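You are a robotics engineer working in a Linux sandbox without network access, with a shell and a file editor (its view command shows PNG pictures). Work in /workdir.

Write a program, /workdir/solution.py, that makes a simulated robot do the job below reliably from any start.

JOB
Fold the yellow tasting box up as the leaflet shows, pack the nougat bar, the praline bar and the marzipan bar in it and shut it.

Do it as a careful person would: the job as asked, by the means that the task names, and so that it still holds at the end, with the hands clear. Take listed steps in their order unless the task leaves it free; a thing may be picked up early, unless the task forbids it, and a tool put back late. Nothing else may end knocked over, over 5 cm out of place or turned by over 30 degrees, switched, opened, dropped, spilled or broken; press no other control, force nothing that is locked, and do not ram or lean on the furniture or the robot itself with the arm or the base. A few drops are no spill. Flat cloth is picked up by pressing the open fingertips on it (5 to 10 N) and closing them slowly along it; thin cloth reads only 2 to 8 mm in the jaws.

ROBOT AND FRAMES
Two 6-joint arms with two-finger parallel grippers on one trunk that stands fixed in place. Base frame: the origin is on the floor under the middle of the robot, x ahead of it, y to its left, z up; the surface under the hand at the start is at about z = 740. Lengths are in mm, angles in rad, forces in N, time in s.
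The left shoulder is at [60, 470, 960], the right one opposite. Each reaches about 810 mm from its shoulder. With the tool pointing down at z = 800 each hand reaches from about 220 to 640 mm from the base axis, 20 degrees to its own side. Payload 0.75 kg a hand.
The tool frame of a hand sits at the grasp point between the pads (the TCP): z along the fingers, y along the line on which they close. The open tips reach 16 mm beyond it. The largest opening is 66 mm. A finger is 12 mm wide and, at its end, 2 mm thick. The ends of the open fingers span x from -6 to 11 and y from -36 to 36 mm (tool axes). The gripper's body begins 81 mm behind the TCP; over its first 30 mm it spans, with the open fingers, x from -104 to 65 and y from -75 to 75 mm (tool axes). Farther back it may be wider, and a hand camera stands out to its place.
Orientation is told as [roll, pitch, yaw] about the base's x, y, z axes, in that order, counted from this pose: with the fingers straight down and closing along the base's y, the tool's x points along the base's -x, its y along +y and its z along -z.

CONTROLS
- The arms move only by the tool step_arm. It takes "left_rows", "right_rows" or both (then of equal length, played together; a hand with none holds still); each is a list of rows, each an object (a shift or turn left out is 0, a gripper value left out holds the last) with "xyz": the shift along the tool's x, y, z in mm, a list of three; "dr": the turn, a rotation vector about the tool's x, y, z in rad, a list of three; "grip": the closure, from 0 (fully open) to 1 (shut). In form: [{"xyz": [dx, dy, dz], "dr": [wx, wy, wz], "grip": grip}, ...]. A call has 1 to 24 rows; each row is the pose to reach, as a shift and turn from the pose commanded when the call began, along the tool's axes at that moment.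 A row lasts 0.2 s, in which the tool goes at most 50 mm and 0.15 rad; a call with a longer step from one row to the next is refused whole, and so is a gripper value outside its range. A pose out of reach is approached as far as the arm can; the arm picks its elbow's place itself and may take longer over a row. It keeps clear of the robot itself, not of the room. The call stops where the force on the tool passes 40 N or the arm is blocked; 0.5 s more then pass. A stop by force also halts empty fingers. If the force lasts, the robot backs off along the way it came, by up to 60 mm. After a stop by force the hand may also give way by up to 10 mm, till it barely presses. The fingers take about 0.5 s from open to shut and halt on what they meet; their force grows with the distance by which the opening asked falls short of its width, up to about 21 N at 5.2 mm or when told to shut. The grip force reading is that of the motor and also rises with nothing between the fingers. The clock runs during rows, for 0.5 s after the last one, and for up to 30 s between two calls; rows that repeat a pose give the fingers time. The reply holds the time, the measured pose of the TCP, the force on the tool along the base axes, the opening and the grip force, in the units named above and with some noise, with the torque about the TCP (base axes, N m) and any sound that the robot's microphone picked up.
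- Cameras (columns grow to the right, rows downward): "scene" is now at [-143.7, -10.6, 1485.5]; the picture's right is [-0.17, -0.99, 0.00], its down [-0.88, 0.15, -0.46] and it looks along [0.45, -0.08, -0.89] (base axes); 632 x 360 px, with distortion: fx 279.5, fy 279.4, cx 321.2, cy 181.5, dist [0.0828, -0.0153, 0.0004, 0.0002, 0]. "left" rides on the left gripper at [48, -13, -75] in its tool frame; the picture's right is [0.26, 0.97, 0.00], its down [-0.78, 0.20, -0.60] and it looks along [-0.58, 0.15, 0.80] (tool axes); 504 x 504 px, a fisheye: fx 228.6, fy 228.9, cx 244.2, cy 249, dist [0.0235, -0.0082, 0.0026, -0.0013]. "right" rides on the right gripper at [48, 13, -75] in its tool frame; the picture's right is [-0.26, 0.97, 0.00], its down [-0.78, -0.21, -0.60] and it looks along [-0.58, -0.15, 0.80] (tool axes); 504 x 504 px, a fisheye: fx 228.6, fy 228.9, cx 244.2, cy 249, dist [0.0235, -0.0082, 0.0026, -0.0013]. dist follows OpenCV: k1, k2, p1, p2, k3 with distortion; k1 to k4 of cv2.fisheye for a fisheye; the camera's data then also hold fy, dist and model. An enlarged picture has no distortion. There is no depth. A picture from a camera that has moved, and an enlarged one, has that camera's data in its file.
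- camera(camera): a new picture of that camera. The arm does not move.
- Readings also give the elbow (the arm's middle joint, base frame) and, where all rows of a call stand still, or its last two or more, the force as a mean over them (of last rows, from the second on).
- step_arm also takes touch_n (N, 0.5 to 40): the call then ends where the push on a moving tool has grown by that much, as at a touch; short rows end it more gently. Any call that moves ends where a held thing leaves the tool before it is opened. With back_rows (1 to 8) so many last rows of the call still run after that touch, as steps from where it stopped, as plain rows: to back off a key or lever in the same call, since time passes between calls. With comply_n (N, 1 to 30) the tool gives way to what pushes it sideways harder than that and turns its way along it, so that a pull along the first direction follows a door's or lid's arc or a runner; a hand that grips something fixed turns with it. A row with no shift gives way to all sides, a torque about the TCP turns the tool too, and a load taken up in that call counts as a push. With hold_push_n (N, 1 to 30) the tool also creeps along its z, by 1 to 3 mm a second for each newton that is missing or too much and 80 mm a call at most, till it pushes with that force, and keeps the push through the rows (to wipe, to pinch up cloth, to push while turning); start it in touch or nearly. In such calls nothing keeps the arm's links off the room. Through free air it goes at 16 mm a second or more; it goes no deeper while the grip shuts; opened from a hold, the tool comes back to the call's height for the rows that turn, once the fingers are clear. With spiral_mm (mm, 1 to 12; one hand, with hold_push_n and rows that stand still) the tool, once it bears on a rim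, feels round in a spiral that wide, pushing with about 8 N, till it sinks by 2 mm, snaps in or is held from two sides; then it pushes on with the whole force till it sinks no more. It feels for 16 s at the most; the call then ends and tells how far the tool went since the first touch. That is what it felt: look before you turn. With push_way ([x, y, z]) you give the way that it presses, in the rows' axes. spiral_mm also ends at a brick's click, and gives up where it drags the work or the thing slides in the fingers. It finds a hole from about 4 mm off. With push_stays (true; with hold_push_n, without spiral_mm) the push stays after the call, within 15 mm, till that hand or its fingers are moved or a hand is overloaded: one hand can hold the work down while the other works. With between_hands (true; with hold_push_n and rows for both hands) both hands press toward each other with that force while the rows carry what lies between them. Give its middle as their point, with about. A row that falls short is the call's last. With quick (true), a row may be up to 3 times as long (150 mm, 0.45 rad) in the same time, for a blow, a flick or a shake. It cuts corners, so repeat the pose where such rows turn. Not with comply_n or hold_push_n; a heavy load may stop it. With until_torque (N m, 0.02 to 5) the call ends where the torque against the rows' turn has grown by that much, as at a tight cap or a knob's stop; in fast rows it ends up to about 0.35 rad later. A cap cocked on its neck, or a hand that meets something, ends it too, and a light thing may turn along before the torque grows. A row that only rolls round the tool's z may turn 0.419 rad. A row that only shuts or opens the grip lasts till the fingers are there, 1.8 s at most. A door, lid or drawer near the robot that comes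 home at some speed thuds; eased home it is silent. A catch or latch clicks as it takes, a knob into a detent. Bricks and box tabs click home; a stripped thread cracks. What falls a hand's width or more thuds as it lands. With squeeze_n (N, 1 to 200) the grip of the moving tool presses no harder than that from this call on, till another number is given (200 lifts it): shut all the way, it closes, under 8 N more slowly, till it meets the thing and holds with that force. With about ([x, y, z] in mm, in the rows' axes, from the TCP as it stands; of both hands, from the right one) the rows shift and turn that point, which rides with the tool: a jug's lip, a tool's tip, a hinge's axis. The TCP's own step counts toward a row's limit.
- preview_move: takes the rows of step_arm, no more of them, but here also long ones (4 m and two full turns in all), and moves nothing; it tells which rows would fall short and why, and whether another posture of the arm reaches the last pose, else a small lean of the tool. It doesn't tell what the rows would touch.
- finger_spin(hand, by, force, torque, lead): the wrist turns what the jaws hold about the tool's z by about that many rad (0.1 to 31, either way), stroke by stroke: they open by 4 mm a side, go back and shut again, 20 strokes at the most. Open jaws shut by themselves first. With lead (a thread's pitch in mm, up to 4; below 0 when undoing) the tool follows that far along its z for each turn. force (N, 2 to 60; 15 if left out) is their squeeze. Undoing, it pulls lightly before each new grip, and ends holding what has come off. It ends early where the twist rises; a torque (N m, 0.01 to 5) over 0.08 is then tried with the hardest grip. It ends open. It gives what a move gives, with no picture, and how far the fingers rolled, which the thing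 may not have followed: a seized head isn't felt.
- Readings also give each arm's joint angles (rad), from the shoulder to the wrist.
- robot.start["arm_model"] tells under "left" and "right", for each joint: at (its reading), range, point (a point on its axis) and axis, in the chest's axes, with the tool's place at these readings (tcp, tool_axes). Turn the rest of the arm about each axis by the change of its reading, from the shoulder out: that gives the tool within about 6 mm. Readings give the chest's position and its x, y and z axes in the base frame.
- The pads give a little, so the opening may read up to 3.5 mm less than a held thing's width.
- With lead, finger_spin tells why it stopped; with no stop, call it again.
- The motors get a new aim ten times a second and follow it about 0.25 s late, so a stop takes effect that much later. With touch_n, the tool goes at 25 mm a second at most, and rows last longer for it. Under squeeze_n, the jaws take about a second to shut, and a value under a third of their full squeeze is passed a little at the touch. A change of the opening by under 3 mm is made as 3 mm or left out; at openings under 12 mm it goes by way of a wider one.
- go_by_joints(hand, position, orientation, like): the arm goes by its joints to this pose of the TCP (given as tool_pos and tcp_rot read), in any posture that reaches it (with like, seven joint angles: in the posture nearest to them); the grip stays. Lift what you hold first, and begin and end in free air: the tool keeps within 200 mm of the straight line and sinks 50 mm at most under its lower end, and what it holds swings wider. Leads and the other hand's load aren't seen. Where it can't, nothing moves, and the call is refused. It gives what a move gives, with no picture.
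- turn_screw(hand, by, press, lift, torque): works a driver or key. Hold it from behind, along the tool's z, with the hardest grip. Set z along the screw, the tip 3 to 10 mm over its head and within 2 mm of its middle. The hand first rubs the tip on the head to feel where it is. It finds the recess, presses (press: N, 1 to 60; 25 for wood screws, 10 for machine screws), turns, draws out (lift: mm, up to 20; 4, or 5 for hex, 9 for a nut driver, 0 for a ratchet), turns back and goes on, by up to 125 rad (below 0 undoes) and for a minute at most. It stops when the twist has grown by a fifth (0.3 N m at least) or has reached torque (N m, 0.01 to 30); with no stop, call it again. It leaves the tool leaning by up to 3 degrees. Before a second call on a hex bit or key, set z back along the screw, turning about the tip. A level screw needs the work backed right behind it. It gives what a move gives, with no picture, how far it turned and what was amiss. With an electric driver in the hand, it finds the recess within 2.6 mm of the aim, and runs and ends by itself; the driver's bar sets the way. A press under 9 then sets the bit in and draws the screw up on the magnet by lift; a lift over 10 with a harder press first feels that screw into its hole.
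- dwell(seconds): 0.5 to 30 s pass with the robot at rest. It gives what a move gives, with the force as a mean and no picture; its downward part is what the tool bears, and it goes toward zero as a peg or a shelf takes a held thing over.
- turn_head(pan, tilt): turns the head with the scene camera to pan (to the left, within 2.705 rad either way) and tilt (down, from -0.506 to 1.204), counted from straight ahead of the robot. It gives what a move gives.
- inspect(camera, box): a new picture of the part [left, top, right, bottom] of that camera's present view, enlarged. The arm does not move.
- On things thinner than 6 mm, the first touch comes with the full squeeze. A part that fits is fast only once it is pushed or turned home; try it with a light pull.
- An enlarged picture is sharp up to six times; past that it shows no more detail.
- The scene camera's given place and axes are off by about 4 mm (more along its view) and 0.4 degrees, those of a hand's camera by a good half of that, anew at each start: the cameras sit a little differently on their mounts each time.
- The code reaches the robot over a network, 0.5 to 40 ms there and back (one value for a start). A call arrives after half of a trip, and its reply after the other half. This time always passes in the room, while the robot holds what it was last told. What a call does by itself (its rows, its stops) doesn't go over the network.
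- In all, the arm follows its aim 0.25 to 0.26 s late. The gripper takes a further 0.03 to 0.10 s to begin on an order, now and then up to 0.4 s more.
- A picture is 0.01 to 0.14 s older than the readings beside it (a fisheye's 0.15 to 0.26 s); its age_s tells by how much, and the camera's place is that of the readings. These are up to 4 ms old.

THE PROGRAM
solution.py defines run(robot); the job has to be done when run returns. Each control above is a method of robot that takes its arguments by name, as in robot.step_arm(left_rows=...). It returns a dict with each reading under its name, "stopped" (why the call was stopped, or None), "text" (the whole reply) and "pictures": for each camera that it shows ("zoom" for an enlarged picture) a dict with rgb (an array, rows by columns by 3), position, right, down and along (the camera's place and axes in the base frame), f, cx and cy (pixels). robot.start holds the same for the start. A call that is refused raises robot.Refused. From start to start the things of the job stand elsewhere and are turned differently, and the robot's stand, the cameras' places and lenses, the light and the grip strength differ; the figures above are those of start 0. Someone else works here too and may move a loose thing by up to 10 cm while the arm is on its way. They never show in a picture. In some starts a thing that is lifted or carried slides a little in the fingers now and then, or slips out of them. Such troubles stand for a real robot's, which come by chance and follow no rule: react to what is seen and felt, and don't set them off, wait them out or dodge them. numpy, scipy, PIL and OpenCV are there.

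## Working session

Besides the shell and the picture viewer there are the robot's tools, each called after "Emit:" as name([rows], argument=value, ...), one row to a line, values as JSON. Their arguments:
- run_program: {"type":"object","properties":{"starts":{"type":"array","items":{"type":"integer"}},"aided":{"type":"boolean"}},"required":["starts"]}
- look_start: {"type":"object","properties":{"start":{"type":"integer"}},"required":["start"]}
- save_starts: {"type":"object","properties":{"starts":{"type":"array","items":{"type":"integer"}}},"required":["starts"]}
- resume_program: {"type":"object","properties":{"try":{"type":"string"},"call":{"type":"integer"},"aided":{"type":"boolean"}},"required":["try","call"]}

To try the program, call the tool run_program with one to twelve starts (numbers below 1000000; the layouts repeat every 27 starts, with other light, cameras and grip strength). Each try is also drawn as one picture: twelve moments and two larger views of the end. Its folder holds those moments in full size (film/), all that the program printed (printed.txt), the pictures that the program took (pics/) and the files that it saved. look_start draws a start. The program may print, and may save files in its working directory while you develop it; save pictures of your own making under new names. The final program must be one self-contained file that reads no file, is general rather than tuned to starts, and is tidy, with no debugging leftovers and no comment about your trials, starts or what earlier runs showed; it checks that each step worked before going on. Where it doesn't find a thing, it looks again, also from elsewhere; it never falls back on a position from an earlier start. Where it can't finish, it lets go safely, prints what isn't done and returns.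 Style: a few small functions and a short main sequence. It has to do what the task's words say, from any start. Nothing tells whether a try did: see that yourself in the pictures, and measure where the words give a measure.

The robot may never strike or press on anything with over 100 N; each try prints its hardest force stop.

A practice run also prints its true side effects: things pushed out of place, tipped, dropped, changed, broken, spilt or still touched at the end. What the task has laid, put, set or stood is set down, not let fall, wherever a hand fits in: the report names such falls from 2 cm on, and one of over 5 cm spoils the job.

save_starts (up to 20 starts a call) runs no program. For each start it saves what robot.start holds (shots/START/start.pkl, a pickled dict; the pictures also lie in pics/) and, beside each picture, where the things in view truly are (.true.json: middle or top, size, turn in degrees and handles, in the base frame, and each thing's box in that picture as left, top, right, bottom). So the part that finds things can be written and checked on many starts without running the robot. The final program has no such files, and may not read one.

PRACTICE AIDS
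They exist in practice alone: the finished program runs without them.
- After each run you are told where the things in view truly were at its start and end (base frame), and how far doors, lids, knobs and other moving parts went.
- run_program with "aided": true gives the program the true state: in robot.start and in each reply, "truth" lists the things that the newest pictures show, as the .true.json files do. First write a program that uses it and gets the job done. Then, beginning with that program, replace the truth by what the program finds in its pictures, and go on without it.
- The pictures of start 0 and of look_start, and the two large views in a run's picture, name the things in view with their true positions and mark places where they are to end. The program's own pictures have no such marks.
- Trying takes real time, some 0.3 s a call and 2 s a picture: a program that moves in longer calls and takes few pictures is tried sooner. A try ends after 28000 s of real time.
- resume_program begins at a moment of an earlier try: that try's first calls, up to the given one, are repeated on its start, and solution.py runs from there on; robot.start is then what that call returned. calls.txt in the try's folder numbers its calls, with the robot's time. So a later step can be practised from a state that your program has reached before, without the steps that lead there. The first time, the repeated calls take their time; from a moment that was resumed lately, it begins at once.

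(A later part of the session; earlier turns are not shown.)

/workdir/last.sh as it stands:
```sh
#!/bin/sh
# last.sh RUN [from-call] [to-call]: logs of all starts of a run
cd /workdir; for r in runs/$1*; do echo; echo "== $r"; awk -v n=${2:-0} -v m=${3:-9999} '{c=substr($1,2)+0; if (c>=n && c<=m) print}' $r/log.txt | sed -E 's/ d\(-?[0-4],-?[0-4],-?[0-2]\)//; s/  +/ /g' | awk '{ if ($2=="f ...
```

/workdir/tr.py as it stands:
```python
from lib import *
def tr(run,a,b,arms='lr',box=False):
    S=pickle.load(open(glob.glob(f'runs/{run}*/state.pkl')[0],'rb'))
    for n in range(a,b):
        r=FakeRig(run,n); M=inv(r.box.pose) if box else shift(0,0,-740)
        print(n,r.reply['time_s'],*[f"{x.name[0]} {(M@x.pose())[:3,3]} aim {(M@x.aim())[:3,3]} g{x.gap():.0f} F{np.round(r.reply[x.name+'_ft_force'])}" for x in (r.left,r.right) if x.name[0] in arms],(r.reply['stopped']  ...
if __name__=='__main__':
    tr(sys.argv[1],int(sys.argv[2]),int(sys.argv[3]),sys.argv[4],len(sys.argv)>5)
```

Emit:
run_program(starts=[0,1,2,3,5,6], aided=true)

```text
start 0: the program ran to its end; ended at 561 s after 357 calls; force stops 0; side effects: none; picture: runs/090_start0/film.png
truly, at the start (base frame, mm): yellow tasting box middle [451.0, 51.0, 741.0], turned -165.0 degrees; nougat bar middle [348.0, -268.0, 750.0], turned -109.0 degrees; yellow tasting box inside top [451.0, 49.0, 743.0], turned -165.0 degrees; praline bar middle [462.0, -299.0, 750.0], turned -160.0 degrees; marzipan bar middle [493.0, 418.0, 750.0], turned -143.0 degrees; yellow tasting box inner wall middle [418.0, 170.0, 741.0], turned to 0.0 degrees (shut 90.0, open 0.0); yellow tasting box wall top middle [424.0, 149.0, 741.0], turned to -0.0 degrees (shut 90.0, open 0.0); yellow tasting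 box front wall middle [429.0, 128.0, 741.0], turned to -0.0 degrees (shut 90.0, open 0.0); yellow tasting box right back ear middle [375.0, -52.0, 741.0], turned to 0.0 degrees (shut 90.0, open 0.0); yellow tasting box right lid wing middle [405.0, -125.0, 741.0], turned to 0.0 degrees (shut 90.0, open 0.0); yellow tasting box right front ear middle [333.0, 102.0, 741.0], turned to -0.0 degrees (shut 90.0, open 0.0); yellow tasting box right side middle [354.0, 24.0, 741.0], turned to 0.0 degrees (shut 90.0, open 0.0); yellow tasting box left front ear middle [526.0, 155.0, 741.0], turned to 0.0 degrees (shut 90.0, open 0.0); yellow tasting box lid middle [492.0, -99.0, 741.0], turned to -0.0 degrees (shut 90.0, open 0.0); yellow tasting box back wall middle [472.0, -27.0, 741.0], turned to -0.0 degrees (shut 90.0, open 0.0); yellow tasting box lid flap middle [510.0, -167.0, 741.0], turned to 0.0 degrees (shut 90.0, open 0.0)
truly, at the end (base frame, mm): yellow tasting box middle [433.0, 30.0, 742.0], turned -94.0 degrees; nougat bar middle [348.0, -268.0, 750.0], turned -109.0 degrees; yellow tasting box inside top [435.0, 30.0, 743.0], turned -94.0 degrees; praline bar middle [462.0, -299.0, 750.0], turned -160.0 degrees; marzipan bar middle [493.0, 418.0, 750.0], turned -143.0 degrees; yellow tasting box left front ear middle [379.0, 93.0, 760.0], turned to 89.4 degrees (shut 90.0, open 0.0); yellow tasting box left side middle [439.0, 112.0, 760.0], turned to 88.7 degrees (shut 90.0, open 0.0); yellow tasting box wall top middle [375.0, 34.0, 779.0], turned to 88.0 degrees (shut 90.0, open 0.0); yellow tasting box left back ear middle [497.0, 87.0, 760.0], turned to 85.9 degrees (shut 90.0, open 0.0); yellow tasting box front wall middle [371.0, 35.0, 760.0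], turned to 89.1 degrees (shut 90.0, open 0.0); yellow tasting box inner wall middle [379.0, 34.0, 761.0], turned to 90.9 degrees (shut 90.0, open 0.0); yellow tasting box right side middle [428.0, -51.0, 760.0], turned to 88.7 degrees (shut 90.0, open 0.0)
truly, parts that move: yellow tasting box inner wall turns from 90 (shut) to 0 (open) degrees: 0 at the start, -1.1 to 109.5 on the way, 90.9 at the end; yellow tasting box wall top turns from 90 (shut) to 0 (open) degrees: -0 at the start, -0.1 to 90.4 on the way, 88 at the end; yellow tasting box front wall turns from 90 (shut) to 0 (open) degrees: -0 at the start, -0.1 to 92.3 on the way, 89.1 at the end; yellow tasting box right back ear turns from 90 (shut) to 0 (open) degrees: 0 at the start, -9.2 to 146.2 on the way, 82.8 at the end; yellow tasting box right lid wing turns from 90 (shut) to 0 (open) degrees: 0 at the start, 0 to 0.1 on the way, 0.1 at the end; yellow tasting box right front ear turns from 90 (shut) to 0 (open) degrees: -0 at the start, -9.2 to 147.8 on the way, 89.4 at the end; yellow tasting box right side turns from 90 (shut) to 0 (open) degrees: 0 at the start, 0 to 138.5 on the way, 88.7 at the end; yellow tasting box left front ear turns from 90 (shut) to 0 (open) degrees: 0 at the start, -14.6 to 152.2 on the way, 89.4 at the end

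start 1: the program ran to its end; ended at 948 s after 615 calls; force stops 0; side effects: none; picture: runs/090_start1/film.png
truly, at the start (base frame, mm): yellow tasting box middle [389.0, 81.0, 741.0], turned 157.0 degrees; nougat bar middle [358.0, -293.0, 750.0], turned 175.0 degrees; yellow tasting box inside top [389.0, 79.0, 743.0], turned 157.0 degrees; praline bar middle [468.0, -255.0, 750.0], turned -18.0 degrees; marzipan bar middle [407.0, 327.0, 750.0], turned 24.0 degrees; yellow tasting box right front ear middle [329.0, 194.0, 741.0], turned to 0.0 degrees (shut 90.0, open 0.0); yellow tasting box right side middle [297.0, 119.0, 741.0], turned to 0.0 degrees (shut 90.0, open 0.0); yellow tasting box lid flap middle [302.0, -128.0, 741.0], turned to 0.0 degrees (shut 90.0, open 0.0); yellow tasting box front wall middle [420.0, 155.0, 741.0], turned to -0.0 degrees (shut 90.0, open 0.0); yellow tasting box wall top middle [429.0, 175.0, 741.0], turned to -0.0 degrees (shut 90.0, open 0.0); yellow tasting box lid middle [329.0, -63.0, 741.0], turned to -0.0 degrees (shut 90.0, open 0.0); yellow tasting box right lid wing middle [245.0, -30.0, 741.0], turned to 0.0 degrees (shut 90.0, open 0.0); yellow tasting box inner wall middle [437.0, 195.0, 741.0], turned to 0.0 degrees (shut 90.0, open 0.0); yellow tasting box right back ear middle [266.0, 46.0, 741.0], turned to 0.0 degrees (shut 90.0, open 0.0); yellow tasting box back wall middle [358.0, 7.0, 741.0], turned to -0.0 degrees (shut 90.0, open 0.0); yellow tasting box left lid wing middle [411.0, -100.0, 741.0], turned to 0.0 degrees (shut 90.0, open 0.0)
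truly, at the end (base frame, mm): yellow tasting box middle [392.0, -52.0, 741.0], turned 1.0 degrees; yellow tasting box inside top [392.0, -50.0, 743.0], turned 1.0 degrees; yellow tasting box wall top middle [393.0, -111.0, 778.0], turned to 93.4 degrees (shut 90.0, open 0.0); yellow tasting box front wall middle [393.0, -114.0, 760.0], turned to 89.2 degrees (shut 90.0, open 0.0); yellow tasting box inner wall middle [393.0, -107.0, 760.0], turned to 85.5 degrees (shut 90.0, open 0.0); yellow tasting box lid flap middle [393.0, -102.0, 758.0], turned to 82.0 degrees (shut 90.0, open 0.0); yellow tasting box left side middle [311.0, -53.0, 760.0], turned to 89.8 degrees (shut 90.0, open 0.0); yellow tasting box left lid wing middle [316.0, -47.0, 762.0], turned to 92.4 degrees (shut 90.0, open 0.0); yellow tasting box lid middle [392.0, -45.0, 775.0], turned to 97.0 degrees (shut 90.0, open 0.0)
truly, parts that move: yellow tasting box right front ear turns from 90 (shut) to 0 (open) degrees: 0 at the start, -7.7 to 147 on the way, 89.4 at the end; yellow tasting box right side turns from 90 (shut) to 0 (open) degrees: 0 at the start, 0 to 137.9 on the way, 89.8 at the end; yellow tasting box lid flap turns from 90 (shut) to 0 (open) degrees: 0 at the start, 0 to 114.3 on the way, 82 at the end; yellow tasting box front wall turns from 90 (shut) to 0 (open) degrees: -0 at the start, -0.1 to 92.3 on the way, 89.2 at the end; yellow tasting box wall top turns from 90 (shut) to 0 (open) degrees: -0 at the start, -0.1 to 95.4 on the way, 93.4 at the end; yellow tasting box lid turns from 90 (shut) to 0 (open) degrees: -0 at the start, -0.2 to 97 on the way, 97 at the end; yellow tasting box right lid wing turns from 90 (shut) to 0 (open) degrees: 0 at the start, 0 to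 159.5 on the way, 93.1 at the end; yellow tasting box inner wall turns from 90 (shut) to 0 (open) degrees: 0 at the start, -1.3 to 110 on the way, 85.5 at the end

start 2: the program ran to its end; ended at 1044 s after 663 calls; force stops 1, the hardest at 40 N; side effects: none; picture: runs/090_start2/film.png
truly, at the start (base frame, mm): yellow tasting box middle [435.0, 21.0, 741.0], turned -26.0 degrees; nougat bar middle [412.0, -315.0, 750.0], turned -68.0 degrees; yellow tasting box inside top [436.0, 23.0, 743.0], turned -26.0 degrees; praline bar middle [576.0, -255.0, 750.0], turned 72.0 degrees; marzipan bar middle [358.0, 284.0, 750.0], turned -5.0 degrees; yellow tasting box left side middle [345.0, 65.0, 741.0], turned to 0.0 degrees (shut 90.0, open 0.0); yellow tasting box inner wall middle [381.0, -90.0, 741.0], turned to 0.0 degrees (shut 90.0, open 0.0); yellow tasting box left back ear middle [380.0, 136.0, 741.0], turned to 0.0 degrees (shut 90.0, open 0.0); yellow tasting box left front ear middle [310.0, -8.0, 741.0], turned to 0.0 degrees (shut 90.0, open 0.0); yellow tasting box wall top middle [391.0, -71.0, 741.0], turned to -0.0 degrees (shut 90.0, open 0.0); yellow tasting box front wall middle [400.0, -51.0, 741.0], turned to -0.0 degrees (shut 90.0, open 0.0); yellow tasting box left lid wing middle [423.0, 203.0, 741.0], turned to 0.0 degrees (shut 90.0, open 0.0); yellow tasting box right front ear middle [490.0, -95.0, 741.0], turned to -0.0 degrees (shut 90.0, open 0.0); yellow tasting box back wall middle [470.0, 94.0, 741.0], turned to -0.0 degrees (shut 90.0, open 0.0); yellow tasting box lid middle [503.0, 161.0, 741.0], turned to -0.0 degrees (shut 90.0, open 0.0); yellow tasting box right side middle [526.0, -22.0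, 741.0], turned to 0.0 degrees (shut 90.0, open 0.0)
truly, at the end (base frame, mm): yellow tasting box middle [385.0, -62.0, 741.0], turned 2.0 degrees; yellow tasting box inside top [385.0, -61.0, 743.0], turned 2.0 degrees; yellow tasting box wall top middle [387.0, -121.0, 778.0], turned to 92.3 degrees (shut 90.0, open 0.0); yellow tasting box front wall middle [387.0, -124.0, 760.0], turned to 89.2 degrees (shut 90.0, open 0.0); yellow tasting box inner wall middle [387.0, -117.0, 760.0], turned to 86.6 degrees (shut 90.0, open 0.0); yellow tasting box lid flap middle [387.0, -112.0, 758.0], turned to 82.0 degrees (shut 90.0, open 0.0); yellow tasting box left side middle [304.0, -65.0, 760.0], turned to 89.8 degrees (shut 90.0, open 0.0); yellow tasting box left lid wing middle [308.0, -59.0, 762.0], turned to 91.4 degrees (shut 90.0, open 0.0); yellow tasting box lid middle [385.0, -55.0, 775.0], turned to 97.0 degrees (shut 90.0, open 0.0)
truly, parts that move: yellow tasting box left side turns from 90 (shut) to 0 (open) degrees: 0 at the start, -0.1 to 143.7 on the way, 89.8 at the end; yellow tasting box inner wall turns from 90 (shut) to 0 (open) degrees: 0 at the start, -1.3 to 117.7 on the way, 86.6 at the end; yellow tasting box left back ear turns from 90 (shut) to 0 (open) degrees: 0 at the start, -22.4 to 145.3 on the way, 89.2 at the end; yellow tasting box left front ear turns from 90 (shut) to 0 (open) degrees: 0 at the start, -22.4 to 148 on the way, 89.5 at the end; yellow tasting box wall top turns from 90 (shut) to 0 (open) degrees: -0 at the start, -0.1 to 95.9 on the way, 92.3 at the end; yellow tasting box front wall turns from 90 (shut) to 0 (open) degrees: -0 at the start, -0.1 to 93.2 on the way, 89.2 at the end; yellow tasting box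 left lid wing turns from 90 (shut) to 0 (open) degrees: 0 at the start, 0 to 157.1 on the way, 91.4 at the end; yellow tasting box right front ear turns from 90 (shut) to 0 (open) degrees: -0 at the start, -11.6 to 146.8 on the way, 89.4 at the end

start 3: the program ran to its end; ended at 1018 s after 659 calls; force stops 0; side effects: none; picture: runs/090_start3/film.png
truly, at the start (base frame, mm): yellow tasting box middle [481.0, -63.0, 741.0], turned 8.0 degrees; nougat bar middle [437.0, -302.0, 750.0], turned -175.0 degrees; yellow tasting box inside top [481.0, -62.0, 743.0], turned 8.0 degrees; praline bar middle [579.0, -334.0, 750.0], turned 95.0 degrees; marzipan bar middle [396.0, 315.0, 750.0], turned -136.0 degrees; yellow tasting box inner wall middle [499.0, -186.0, 741.0], turned to 0.0 degrees (shut 90.0, open 0.0); yellow tasting box wall top middle [496.0, -165.0, 741.0], turned to -0.0 degrees (shut 90.0, open 0.0); yellow tasting box left front ear middle [394.0, -158.0, 741.0], turned to 0.0 degrees (shut 90.0, open 0.0); yellow tasting box front wall middle [493.0, -143.0, 741.0], turned to -0.0 degrees (shut 90.0, open 0.0); yellow tasting box left lid wing middle [369.0, 80.0, 741.0], turned to 0.0 degrees (shut 90.0, open 0.0); yellow tasting box left back ear middle [371.0, 1.0, 741.0], turned to 0.0 degrees (shut 90.0, open 0.0); yellow tasting box right front ear middle [591.0, -129.0, 741.0], turned to 0.0 degrees (shut 90.0, open 0.0); yellow tasting box lid middle [459.0, 90.0, 741.0], turned to -0.0 degrees (shut 90.0, open 0.0); yellow tasting box lid flap middle [449.0, 160.0, 741.0], turned to 0.0 degrees (shut 90.0, open 0.0); yellow tasting box left side middle [382.0, -78.0, 741.0], turned to 0.0 degrees (shut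 90.0, open 0.0); yellow tasting box back wall middle [470.0, 16.0, 741.0], turned to -0.0 degrees (shut 90.0, open 0.0)
truly, at the end (base frame, mm): yellow tasting box middle [381.0, -57.0, 741.0], turned 2.0 degrees; yellow tasting box inside top [381.0, -55.0, 743.0], turned 2.0 degrees; yellow tasting box wall top middle [383.0, -116.0, 778.0], turned to 92.6 degrees (shut 90.0, open 0.0); yellow tasting box front wall middle [383.0, -119.0, 760.0], turned to 89.2 degrees (shut 90.0, open 0.0); yellow tasting box inner wall middle [383.0, -112.0, 760.0], turned to 86.4 degrees (shut 90.0, open 0.0); yellow tasting box lid flap middle [383.0, -107.0, 758.0], turned to 82.0 degrees (shut 90.0, open 0.0); yellow tasting box left side middle [299.0, -60.0, 760.0], turned to 89.8 degrees (shut 90.0, open 0.0); yellow tasting box left lid wing middle [304.0, -54.0, 762.0], turned to 89.7 degrees (shut 90.0, open 0.0); yellow tasting box lid middle [381.0, -50.0, 775.0], turned to 97.0 degrees (shut 90.0, open 0.0)
truly, parts that move: yellow tasting box inner wall turns from 90 (shut) to 0 (open) degrees: 0 at the start, -1.3 to 110.1 on the way, 86.4 at the end; yellow tasting box wall top turns from 90 (shut) to 0 (open) degrees: -0 at the start, -0.1 to 94.4 on the way, 92.6 at the end; yellow tasting box left front ear turns from 90 (shut) to 0 (open) degrees: 0 at the start, -4.1 to 151.4 on the way, 89.4 at the end; yellow tasting box front wall turns from 90 (shut) to 0 (open) degrees: -0 at the start, -0.1 to 91.8 on the way, 89.2 at the end; yellow tasting box left lid wing turns from 90 (shut) to 0 (open) degrees: 0 at the start, 0 to 154.2 on the way, 89.7 at the end; yellow tasting box left back ear turns from 90 (shut) to 0 (open) degrees: 0 at the start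, -4.1 to 148.2 on the way, 89.2 at the end; yellow tasting box right front ear turns from 90 (shut) to 0 (open) degrees: 0 at the start, -8.8 to 148.1 on the way, 89.4 at the end; yellow tasting box lid turns from 90 (shut) to 0 (open) degrees: -0 at the start, -0.4 to 97 on the way, 97 at the end

start 5: the program ran to its end; ended at 949 s after 606 calls; force stops 0; side effects: none; picture: runs/090_start5/film.png
truly, at the start (base frame, mm): yellow tasting box middle [354.0, -98.0, 741.0], turned 24.0 degrees; nougat bar middle [424.0, -410.0, 750.0], turned -77.0 degrees; yellow tasting box inside top [354.0, -97.0, 743.0], turned 24.0 degrees; praline bar middle [564.0, -250.0, 750.0], turned 142.0 degrees; marzipan bar middle [345.0, 330.0, 750.0], turned -23.0 degrees; yellow tasting box left front ear middle [296.0, -213.0, 741.0], turned to 0.0 degrees (shut 90.0, open 0.0); yellow tasting box inner wall middle [405.0, -211.0, 741.0], turned to 0.0 degrees (shut 90.0, open 0.0); yellow tasting box wall top middle [396.0, -192.0, 741.0], turned to -0.0 degrees (shut 90.0, open 0.0); yellow tasting box front wall middle [387.0, -172.0, 741.0], turned to -0.0 degrees (shut 90.0, open 0.0); yellow tasting box right lid wing middle [372.0, 83.0, 741.0], turned to 0.0 degrees (shut 90.0, open 0.0); yellow tasting box lid middle [291.0, 43.0, 741.0], turned to -0.0 degrees (shut 90.0, open 0.0); yellow tasting box right back ear middle [413.0, 15.0, 741.0], turned to 0.0 degrees (shut 90.0, open 0.0); yellow tasting box back wall middle [321.0, -25.0, 741.0], turned to -0.0 degrees (shut 90.0, open 0.0); yellow tasting box lid flap middle [262.0, 108.0, 741.0], turned to 0.0 degrees (shut 90.0, open 0.0); yellow tasting box left side middle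 [263.0, -139.0, 741.0], turned to 0.0 degrees (shut 90.0, open 0.0); yellow tasting box right side middle [446.0, -57.0, 741.0], turned to 0.0 degrees (shut 90.0, open 0.0)
truly, at the end (base frame, mm): yellow tasting box middle [382.0, -59.0, 741.0], turned 1.0 degrees; yellow tasting box inside top [382.0, -57.0, 743.0], turned 1.0 degrees; yellow tasting box wall top middle [383.0, -117.0, 778.0], turned to 91.4 degrees (shut 90.0, open 0.0); yellow tasting box front wall middle [383.0, -121.0, 760.0], turned to 89.2 degrees (shut 90.0, open 0.0); yellow tasting box inner wall middle [383.0, -114.0, 760.0], turned to 87.6 degrees (shut 90.0, open 0.0); yellow tasting box lid flap middle [383.0, -109.0, 758.0], turned to 82.1 degrees (shut 90.0, open 0.0); yellow tasting box left side middle [300.0, -60.0, 760.0], turned to 89.8 degrees (shut 90.0, open 0.0); yellow tasting box left lid wing middle [306.0, -54.0, 762.0], turned to 96.0 degrees (shut 90.0, open 0.0); yellow tasting box lid middle [382.0, -51.0, 775.0], turned to 97.0 degrees (shut 90.0, open 0.0)
truly, parts that move: yellow tasting box left front ear turns from 90 (shut) to 0 (open) degrees: 0 at the start, -10.9 to 149.5 on the way, 89.4 at the end; yellow tasting box inner wall turns from 90 (shut) to 0 (open) degrees: 0 at the start, -1.3 to 118.3 on the way, 87.6 at the end; yellow tasting box wall top turns from 90 (shut) to 0 (open) degrees: -0 at the start, -0.1 to 93.2 on the way, 91.4 at the end; yellow tasting box front wall turns from 90 (shut) to 0 (open) degrees: -0 at the start, -0.1 to 91.6 on the way, 89.2 at the end; yellow tasting box right lid wing turns from 90 (shut) to 0 (open) degrees: 0 at the start, 0 to 159.3 on the way, 93 at the end; yellow tasting box lid turns from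 90 (shut) to 0 (open) degrees: -0 at the start, -0.5 to 97 on the way, 97 at the end; yellow tasting box right back ear turns from 90 (shut) to 0 (open) degrees: 0 at the start, -12.1 to 149.4 on the way, 89.2 at the end; yellow tasting box back wall turns from 90 (shut) to 0 (open) degrees: -0 at the start, -0.2 to 90.8 on the way, 86.4 at the end

start 6: the program ran to its end; ended at 1033 s after 678 calls; force stops 1, the hardest at 40 N; side effects: none; picture: runs/090_start6/film.png
truly, at the start (base frame, mm): yellow tasting box middle [438.0, -33.0, 741.0], turned 10.0 degrees; nougat bar middle [528.0, -225.0, 750.0], turned 128.0 degrees; yellow tasting box inside top [438.0, -31.0, 743.0], turned 10.0 degrees; praline bar middle [471.0, -372.0, 750.0], turned -108.0 degrees; marzipan bar middle [472.0, 383.0, 750.0], turned 103.0 degrees; yellow tasting box left back ear middle [326.0, 29.0, 741.0], turned to 0.0 degrees (shut 90.0, open 0.0); yellow tasting box left lid wing middle [322.0, 107.0, 741.0], turned to 0.0 degrees (shut 90.0, open 0.0); yellow tasting box back wall middle [424.0, 46.0, 741.0], turned to -0.0 degrees (shut 90.0, open 0.0); yellow tasting box lid middle [412.0, 120.0, 741.0], turned to -0.0 degrees (shut 90.0, open 0.0); yellow tasting box left side middle [339.0, -50.0, 741.0], turned to 0.0 degrees (shut 90.0, open 0.0); yellow tasting box lid flap middle [400.0, 190.0, 741.0], turned to 0.0 degrees (shut 90.0, open 0.0); yellow tasting box right lid wing middle [500.0, 138.0, 741.0], turned to 0.0 degrees (shut 90.0, open 0.0); yellow tasting box left front ear middle [353.0, -129.0, 741.0], turned to 0.0 degrees (shut 90.0, open 0.0); yellow tasting box right back ear middle [523.0, 63.0, 741.0], turned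 to 0.0 degrees (shut 90.0, open 0.0); yellow tasting box inner wall middle [459.0, -155.0, 741.0], turned to 0.0 degrees (shut 90.0, open 0.0); yellow tasting box wall top middle [455.0, -133.0, 741.0], turned to -0.0 degrees (shut 90.0, open 0.0)
truly, at the end (base frame, mm): yellow tasting box middle [386.0, -66.0, 741.0], turned 0.0 degrees; yellow tasting box inside top [386.0, -64.0, 743.0], turned 0.0 degrees; yellow tasting box wall top middle [386.0, -125.0, 778.0], turned to 92.3 degrees (shut 90.0, open 0.0); yellow tasting box front wall middle [386.0, -128.0, 760.0], turned to 89.2 degrees (shut 90.0, open 0.0); yellow tasting box inner wall middle [386.0, -121.0, 760.0], turned to 86.6 degrees (shut 90.0, open 0.0); yellow tasting box lid flap middle [386.0, -116.0, 758.0], turned to 82.0 degrees (shut 90.0, open 0.0); yellow tasting box left side middle [304.0, -67.0, 760.0], turned to 89.8 degrees (shut 90.0, open 0.0); yellow tasting box left lid wing middle [309.0, -61.0, 762.0], turned to 92.6 degrees (shut 90.0, open 0.0); yellow tasting box lid middle [386.0, -59.0, 775.0], turned to 97.0 degrees (shut 90.0, open 0.0); yellow tasting box right side middle [467.0, -66.0, 760.0], turned to 89.8 degrees (shut 90.0, open 0.0)
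truly, parts that move: yellow tasting box left back ear turns from 90 (shut) to 0 (open) degrees: 0 at the start, -12.5 to 145.4 on the way, 89.2 at the end; yellow tasting box left lid wing turns from 90 (shut) to 0 (open) degrees: 0 at the start, 0 to 158.8 on the way, 92.6 at the end; yellow tasting box back wall turns from 90 (shut) to 0 (open) degrees: -0 at the start, -0.1 to 90.8 on the way, 86.3 at the end; yellow tasting box lid turns from 90 (shut) to 0 (open) degrees: -0 at the start, -0.4 to 97 on the way, 97 at the end; yellow tasting box left side turns from 90 (shut) to 0 (open) degrees: 0 at the start, -0.1 to 139.9 on the way, 89.8 at the end; yellow tasting box lid flap turns from 90 (shut) to 0 (open) degrees: 0 at the start, 0 to 116.5 on the way, 82 at the end; yellow tasting box right lid wing turns from 90 (shut) to 0 (open) degrees: 0 at the start, 0 to 158.6 on the way, 92.3 at the end; yellow tasting box left front ear turns from 90 (shut) to 0 (open) degrees: 0 at the start, -12.5 to 151 on the way, 89.4 at the end
```

```bash
cd /workdir; cp -r src src_090; python3 sm.py 090 | sed -E 's/#[0-9]+(shove|ear=[0-9]+ |side=[0-9]+ |slide)/\1/g'; W=600 ./last.sh 090_start0 255 400
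```

```text
090_start0 shove(mis0.21) shove shove side=82 side=84 ear=86 ear=86 ear=84 ear=83 #202pry #223raise=48 #239bend=49/65 #259lock slide <<the right hand cannot reach there [(slide_tray, 1094), (take_front, 1088), (move, 245)]>> slide <<the right hand cannot reach there [(slide_tray, 1094), (take_front, 1088), (move, 245)]>> slide <<the right hand cannot reach there [(slide_tray, 1094), (take_front, 1088), (move, 245)]>> slide <<the right hand cannot reach there [(slide_tray, 1094), (take_front, 1088), (move, 245)]>> slide <<the right hand cannot reach there [(slide_tray, 1094), (take_front, 1088), (move, 245)]>> slide <<the right hand cannot reach there [(slide_tray, 1094), (take_front, 1088), (move, 245)]>> slide <<the right hand cannot reach there [(slide_tray, 1094), (take_front, 1088), (move, 245)]>> 
   #357 EXC #357 EXC [('experiment', 1622), ('steps', 1575), ('fold_wings', 1409), ('set_out', 1339)] Trouble('the box cannot be brought into place')
090_start1 shove shove(mis0.43) shove(mis0.25) shove shove side=82 side=82 ear=84 ear=83 ear=83 ear=85 #230pry #247pry #262raise #280bend #297lock slide #338startb #362onlid=93/111 #392onlid=94 slide #438onlid=57 #466back slide #498in #526in #549in slide #587shut=97 DONE #615
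090_start2 #22aside shove(mis0.22) shove shove side=83 side=86 ear=84 ear=82 ear=83 ear=84 #217pry <<the finger has not reached the card [(pry_front, 986), (pry, 886), (require, 25)]>> #240pry #255pry #270pry #285raise #301bend #318lock <<stopped in row 2 (right hand):  at 40 N  [(lock_front, 1070), (roll_front, 1055), (track, 251)]>> #342lock slide #387startb #411onlid #445onlid=92/101 slide #491onlid=59 #518back slide #545in #570in #596in slide #635shut=97 DONE #663
090_start3 shove(mis0.26) shove(mis0.26) shove shove side=82 side=81 ear=85 ear=84 ear=84 ear=83 #213pry #234pry #249raise #265bend #282lock slide #324startb #346onlid=91/102 #376onlid=92/105 slide #423onlid=56 #450back slide #479in #501in <<the box is not as it was [(put_in, 1273), (look, 1551), (look, 717)]>> #526in <<the praline bar has been moved [(put_in, 1270), (pick, 1235), (require, 25)]>> #541in <<the praline bar has slipped out [(put_in, 1274), (require, 25)]>> #570in #595in slide #631shut=97 DONE #659
090_start5 shove shove(mis0.24) shove(mis0.24) shove shove side=83 side=83 ear=84 ear=83 ear=85 ear=84 #229pry #246pry #261raise #277bend #294lock slide #338startb #362onlid #392onlid=94/105 slide #435onlid=57 #462back slide #490in #513in #539in slide #578shut=97 DONE #606
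090_start6 #20aside shove(mis0.22) shove(mis0.19) shove side=83 side=83 ear=85 ear=82 ear=84 ear=81 #220pry #237pry #252raise #270bend #290lock <<stopped in row 2 (right hand):  at 40 N  [(lock_front, 1070), (roll_front, 1055), (track, 251)]>> #315lock slide #361startb #385onlid #418onlid=41/34 #450onlid=93/105 slide #498onlid=57 #526back slide #556in #583in #611in slide #650shut=97 DONE #678

== runs/090_start0
 | look r [-1,2,1] 0.03 434,22,-93 WT=49/63 FW=34 | peek NEAR 13 rail-dummy 250 | survey 0.04 435,22,-93 WT=49/65
#259 lock_front | look l [1,0,1] 0.01 435,22,-93 WT=49/65 | held (-38, 22) [-40,21,5] | look r [-1,-1,0] 0.02 435,24,-93 IW=1/107 WT=49/66 FW=34/24 RS=83/76 | look l [-2,-1,-2] 0.02 435,26,-93 RFE=90 IW=110 FW=90 WT=71 RS=88 LFE=90 LS=88
#284 TXT heard: click, click | survey 0.03 433,30,-94 WT=88 IW=91
#288 MARK after 4 fold_front t 467.2 real 577
#289 bar nougat [ 356. -270.] nou(348,-268,750,-109) pra(462,-299,750,-160) mar(493,418,750,-143)
#291 slide_tray | look r [-1,1,-1] 0.02 433,30,-94
#293 PRINT slide_tray: the right hand cannot reach there [('slide_tray', 1094), ('take_front', 1088), ('move', 245)] | survey 0.03 433,30,-94 FW=89/96
#301 slide_tray | look r [0,0,-1] 0.02 433,30,-94
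#303 PRINT slide_tray: the right hand cannot reach there [('slide_tray', 1094), ('take_front', 1088), ('move', 245)] | survey 0.03 433,30,-94
#311 slide_tray | look r [1,0,3] 0.02 433,30,-94
#313 PRINT slide_tray: the right hand cannot reach there [('slide_tray', 1094), ('take_front', 1088), ('move', 245)] | survey 0.03 433,30,-94
#319 slide_tray | look r [-1,0,-5] 0.02 433,30,-94
#321 PRINT slide_tray: the right hand cannot reach there [('slide_tray', 1094), ('take_front', 1088), ('move', 245)] | survey 0.03 433,30,-94
#329 slide_tray | look r [1,-1,0] 0.02 433,30,-94
#331 PRINT slide_tray: the right hand cannot reach there [('slide_tray', 1094), ('take_front', 1088), ('move', 245)] | survey 0.03 433,30,-94 WT=88/82 FW=89/96
#339 slide_tray | look r [0,1,2] 0.02 433,30,-94 WT=88/82
#341 PRINT slide_tray: the right hand cannot reach there [('slide_tray', 1094), ('take_front', 1088), ('move', 245)] | survey 0.03 433,30,-94 WT=88/81 FW=89/96
#347 slide_tray | look r [-1,0,-1] 0.02 433,30,-94 WT=88/81
#349 PRINT slide_tray: the right hand cannot reach there [('slide_tray', 1094), ('take_front', 1088), ('move', 245)] | survey 0.03 433,30,-94 WT=88/81 FW=89/96
#357 EXC [('experiment', 1622), ('steps', 1575), ('fold_wings', 1409), ('set_out', 1339)] Trouble('the box cannot be brought into place')
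```

View /workdir/runs/090_start5/film.png

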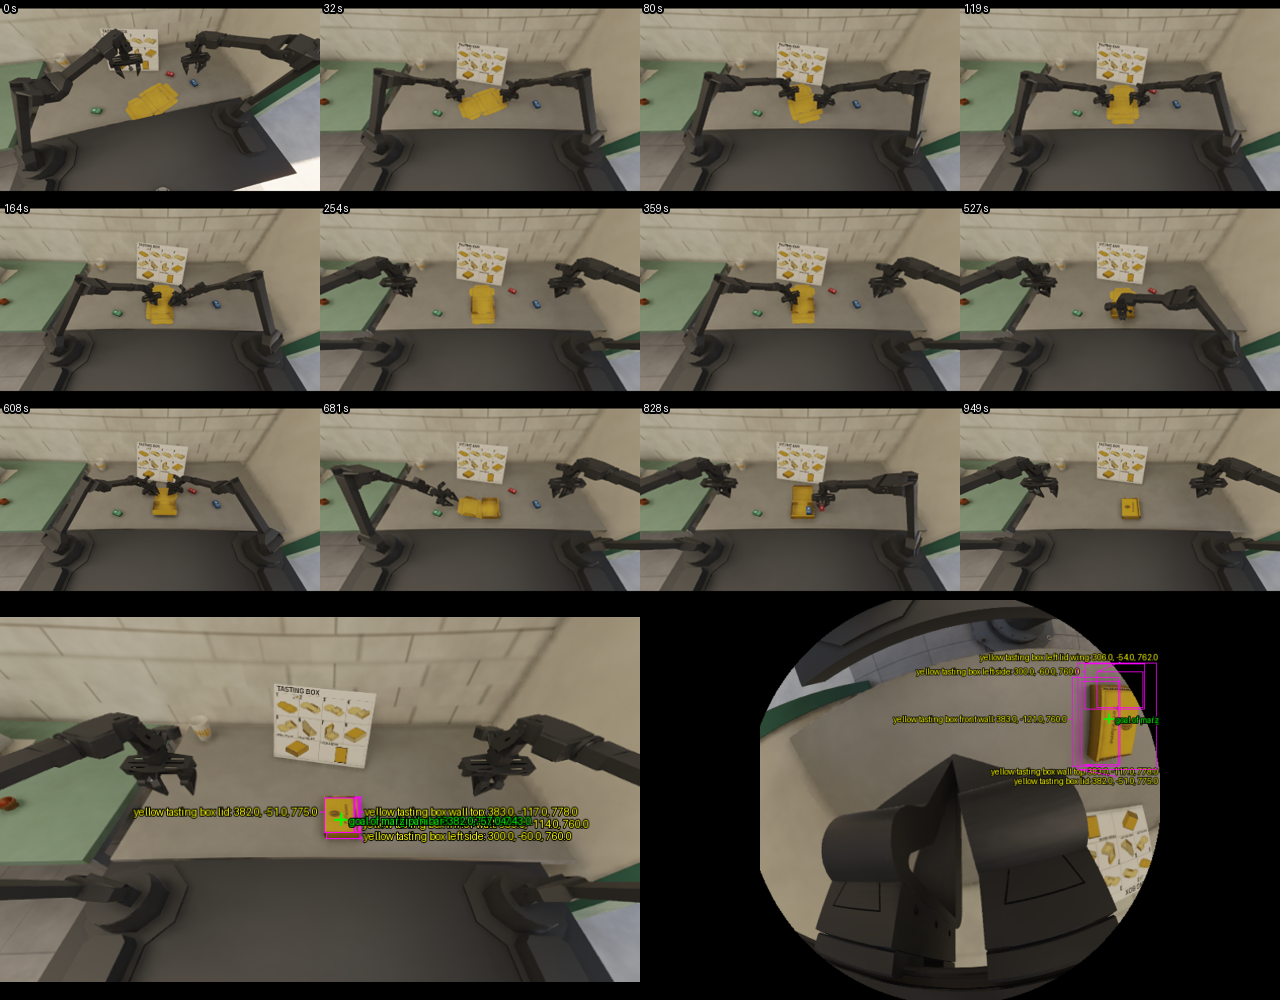

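```bash
cd /workdir && W=500 ./last.sh 090 195 290 | grep -E "==|pry_front|raise_front" | sed -E 's/\| held[^|]*//; s/look [lr] \[[-0-9,]*\] [0-9.]+ //g; s/ d\([-0-9,]*\)//g; s/\| peek NEAR[^|]*//' | cut -c1-230; for s in 2:324 6:296 1:303 3:288 5:300 0:265; do echo $s; python3 tr.py 090_start${s%:*} $((${s#*:}+3)) $((${s#*:}+11)) r b | sed -E 's/^[0-9]+ [0-9.]+ r //; s/aim \[[^]]*\]//; s/ +/ /g; s/\.[0-9]?//g' | tr '\n' '|'; echo; done
```

```text
== runs/090_start0
#202 pry_front | 404,9,-97 | 429,17,-97 LS=80 (86,1)/(85,1) (78,1)/(78,-3) (78,1)/(78,5) (50,46)/(62,46) (85,49)/(84,58) | survey 0.03 430,16,-96
#223 raise_front | 430,16,-96 WT=21 | 430,18,-97 (80,1)/(72,2) (0,25)/(-2,28) | peek 431,19,-96 FW=92/-0 LFE=102/86 RFE=105/86 (63,15)/(62,22) | survey 0.05 432,19,-96 LFE=86 WT=22/14 RFE=84 FW=48
== runs/090_start1
#230 pry_front | 402,8,-95 | 429,14,-95 (86,2)/(85,1) (78,2)/(78,-3) (77,3)/(78,5) (39,44)/(62,46) (86,53)/(84,58) | survey 0.04 435,14,-92
#247 pry_front | 435,14,-92 WT=9 | 434,17,-92 (85,1)/(85,1) (76,2)/(78,-3) (74,4)/(78,5) (41,35)/(62,46) (83,52)/(84,58) | survey 0.03 436,17,-91
#262 raise_front | 436,17,-91 FW=11/0 WT=11/32 | 435,21,-91 WT=11/28 FW=11/0 (76,1)/(72,2) (-0,26)/(-2,28) | peek 436,22,-91 WT=12/28 FW=92/0 LFE=103/84 RFE=104/87 (63,17)/(62,22) | survey 0.04 436,22,-91 LFE=84 RFE=83
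== runs/090_start2
#217 pry_front | 402,-16,-87 | 424,-13,-86 LS=76 (84,-0)/(84,1) (83,-8)/(78,-3) (83,-8)/(78,5)
#231 PRINT pry_front: the finger has not reached the card [('pry_front', 986), ('pry', 886), ('require', 25)] | survey 0.03 437,-12,-86
#240 pry_front | 437,-12,-86 | 438,-11,-86 (85,1)/(85,1) (78,1)/(78,-3) (74,3)/(78,5) (43,44)/(62,46) (85,53)/(84,58) | survey 0.03 443,-8,-84
#255 pry_front | 443,-8,-84 | 445,-8,-84 (86,1)/(85,1) (77,1)/(78,-3) (76,3)/(78,5) (45,43)/(62,46) (86,55)/(84,58) | survey 0.02 449,-6,-82
#270 pry_front | 449,-6,-82 WT=3 | 450,-7,-82 (84,2)/(85,1) (77,1)/(78,-3) (75,2)/(78,5) (54,41)/(62,46) (85,54)/(84,58) | survey 0.02 453,-6,-80
#285 raise_front | 453,-6,-80 FW=6/0 WT=5/14 
== runs/090_start3
#213 pry_front | 401,3,-92 | 432,10,-92 (85,2)/(85,1) (78,2)/(78,-3) (77,3)/(78,5) (38,44)/(62,46) (85,52)/(84,58) | survey 0.05 432,9,-91
#234 pry_front | 432,9,-91 WT=6 | 432,11,-91 (85,0)/(84,1) (76,0)/(78,-3) (74,2)/(78,5) (44,38)/(62,46) (85,52)/(84,58) | survey 0.04 434,13,-90
#249 raise_front | 434,13,-90 FW=10/0 WT=8/28 | 433,16,-90 WT=8/26 FW=10/0 (74,-1)/(72,2) (-2,24)/(-2,28) | peek 434,17,-90 WT=9/26 FW=92/0 LFE=98/87 RFE=100/86 (63,18)/(62,22) | survey 0.04 434,17,-90 LFE=85 RFE=84
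== runs/090_start5
#229 pry_front | 405,2,-89 | 427,7,-90 (82,2)/(84,1) (78,2)/(78,-3) (77,3)/(78,5) (47,46)/(62,46) (84,51)/(84,58) | survey 0.02 430,7,-88
#246 pry_front | 430,7,-88 WT=14 | 431,8,-88 (84,1)/(85,1) (69,0)/(78,-3) (55,4)/(78,5) (43,36)/(62,46) (84,52)/(84,58) | survey 0.02 431,9,-88
#261 raise_front | 431,9,-88 FW=10/0 WT=15/32 | 432,11,-88 WT=15/29 FW=10/0 (73,1)/(72,2) (-1,24)/(-2,28) | peek 434,12,-87 WT=16/29 FW=92/0 LS=80 LFE=97/86 RFE=101/85 (62,15)/(62,22) | survey 0.03 434,12,-87 LFE=84 RFE=85
== runs/090_start6
#220 pry_front | 397,-7,-85 | 429,-1,-84 (85,1)/(84,1) (79,1)/(78,-3) (76,4)/(78,5) (44,44)/(62,46) (85,54)/(84,58) | survey 0.03 431,-2,-83
#237 pry_front | 431,-2,-83 WT=6/0 | 432,-1,-83 WT=6/0 (86,0)/(85,1) (77,0)/(78,-3) (75,1)/(78,5) (51,39)/(62,46) (85,54)/(84,58) | survey 0.03 435,0,-81
#252 raise_front | 435,0,-81 FW=7/0 WT=8/26 | 436,0,-81 WT=8/21 FW=7/0 (77,-1)/(72,2) (-2,24)/(-2,28) | peek 437,1,-81 WT=9/21 FW=92/0 LFE=100/87 RFE=105/85 (61,18)/(62,22) | survey 0.03 437,1,-81 RFE=84 LFE=85
2:324
[ 47 -77 60] g37 F[-11 -10 2] |[ 47 -63 55] g37 F[-14 -8 3] |[ 46 -57 50] g37 F[-11 -11 7] |[ 46 -52 46] g33 F[ -9 -16 18] |[ 45 -50 44] g33 F[-5 -5 5] stopped in row 2 (right hand):|[ 45 -50 44] g33 F[-6 -5 4] |[ 45 -50 44] g33 F[-5 -4 4] |[ 45 -50 44] g33 F[-3 -2 3] |
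6:296
[ 47 -76 59] g37 F[-11 -9 2] |[ 47 -65 55] g37 F[-11 -9 1] |[ 47 -56 48] g37 F[-7 -7 7] |[ 47 -50 42] g34 F[ -8 -18 18] |[ 46 -48 41] g33 F[-12 -24 25] |[ 45 -47 40] g30 F[-3 -2 5] stopped in row 2 (right hand):|[ 45 -47 40] g30 F[-2 -2 4] |[ 45 -47 40] g30 F[-2 -3 4] |
1:303
[ 47 -75 61] g37 F[ -8 -10 3] |[ 47 -62 55] g37 F[-11 -10 4] |[ 46 -52 48] g37 F[ -8 -12 8] |[ 46 -50 41] g34 F[ 4 -3 15] |[ 45 -50 38] g35 F[ 2 -11 21] |[ 40 -57 12] g29 F[ 3 -3 4] |[ 44 -55 7] g29 F[-5 -8 6] |[ 44 -56 7] g8 F[ 8 12 -0] |
3:288
[ 47 -75 60] g37 F[-9 -9 2] |[ 47 -63 56 ] g37 F[-9 -9 2] |[ 47 -54 49] g37 F[ -8 -10 8] |[ 46 -52 38] g34 F[ -7 -16 13] |[ 43 -56 27] g35 F[5 0 9] |[ 42 -54 19] g31 F[-5 -8 7] |[ 43 -50 14] g28 F[2 1 5] |[ 42 -57 12] g8 F[ 4 5 -0] |
5:300
[ 46 -75 61] g37 F[-8 -9 2] |[ 47 -61 56] g37 F[-10 -10 3] |[ 47 -54 49] g37 F[ -8 -11 9] |[ 47 -52 39] g34 F[ -2 -11 13] |[ 44 -56 29] g35 F[ 2 -4 11] |[ 41 -51 22] g30 F[-1 -5 10] |[ 41 -50 15] g30 F[ 6 5 11] |[ 41 -57 14] g8 F[ 7 12 -0] |
0:265
[ 47 -75 60] g37 F[-10 -11 2] |[ 48 -61 55] g37 F[-10 -10 2] |[ 46 -53 48 ] g37 F[ -9 -15 7] |[ 46 -52 42] g35 F[ -3 -15 16] |[ 44 -51 36] g35 F[ 3 -5 20] |[ 42 -58 11] g30 F[-3 -8 8] |[ 43 -55 8] g30 F[-5 -8 5] |[ 44 -56 7] g8 F[10 14 0] |
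```

```bash
cd /workdir && W=420 ./last.sh 090_start3 497 596; W=600 ./last.sh 090_start6 385 480 | sed -E 's/ d\([-0-9,]*\)//g'; ls runs/090_start3/bad* | tr '\n' ' '
```

```text
== runs/090_start3
 | survey 0.05 365,2,-90 RFE=89/82
#501 bar nougat [370. 1.] nou(366,2,753,-90) pra(579,-334,750,95) mar(396,315,750,-136)
#501 put_in praline 45 | look r [0,0,0] 0.23 365,2,-90 RFE=89/82 WT=89/80 IW=90/96
#516 PRINT put_in: the box is not as it was [('put_in', 1273), ('look', 1551), ('look', 717)] | survey 0.05 365,2,-90 RFE=89/82
#526 put_in praline 45
#531 PRINT put_in: the praline bar has been moved [('put_in', 1270), ('pick', 1235), ('require', 25)] | survey 0.05 365,2,-90 RFE=89/83
#541 put_in praline 45 | look r [5,1,4] 0.04 349,-1,-87 d(16,1,-1) RFE=89/83 RLW=88 WT=89/80 IW=90/96 BW=31/41 lid=17/23
#558 PRINT put_in: the praline bar has slipped out [('put_in', 1274), ('require', 25)] | survey 0.05 349,-1,-87 RFE=89/82
#570 put_in praline 45 | look r [-5,5,-4] 0.13 351,-10,-89 RFE=89/82 WT=89/80 IW=90/96 | survey 0.06 350,-11,-89 RFE=89/82 LFE=89/83 WT=89/80
#595 put_in marzipan -45

== runs/090_start6
 | survey 0.02 364,-13,-91
#385 bend_on_lid left left lid wing 155 (30, 156) 180 | look l [0,2,-1] 0.02 364,-13,-91 BW=19 (14,2)/(12,4) | look r [1,2,9] 0.01 364,-13,-91 | held (30, 156) [33,158,4] | look l [2,1,0] 0.01 364,-20,-90 tilt17 LLW=22 (17,2)/(14,1) (20,6)/(19,15) (17,11)/(19,15) (14,14)/(19,15) | peek 364,-21,-90 tilt17 LLW=159/24 | survey 0.02 361,-21,-89
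#418 bend_on_lid right right lid wing 155 (20, 156) 30 | look r [0,0,-1] 0.01 361,-21,-89 LLW=93 (14,1)/(12,4) | look l [-2,-4,4] 0.01 361,-21,-89 | held (20, 156) [19,157,7] | look r [1,0,1] 0.01 365,-16,-91 tilt17 RLW=29 (13,2)/(14,1) (17,7)/(19,15) (15,12)/(19,15) | peek 365,-16,-91 tilt17 RLW=53/30 | peek NEAR 7 finger-finger 426 | survey 0.02 362,-16,-91 RLW=41/34
#450 bend_on_lid right right lid wing 155 (20, 156) 30 | look r [-1,1,-1] 0.01 362,-16,-91 RLW=41/34 (14,1)/(12,4) | look l [-1,1,-1] 0.01 362,-16,-91 RLW=41/33 | held (20, 156) [20,156,6] | look r [1,0,1] 0.01 365,-16,-91 tilt16 (12,1)/(14,1) (14,18)/(19,15) | peek 364,-16,-91 tilt17 RLW=159/39
runs/090_start3/bad34.pkl runs/090_start3/bad49.pkl runs/090_start3/bad513.pkl runs/090_start3/bad583.pkl 
```

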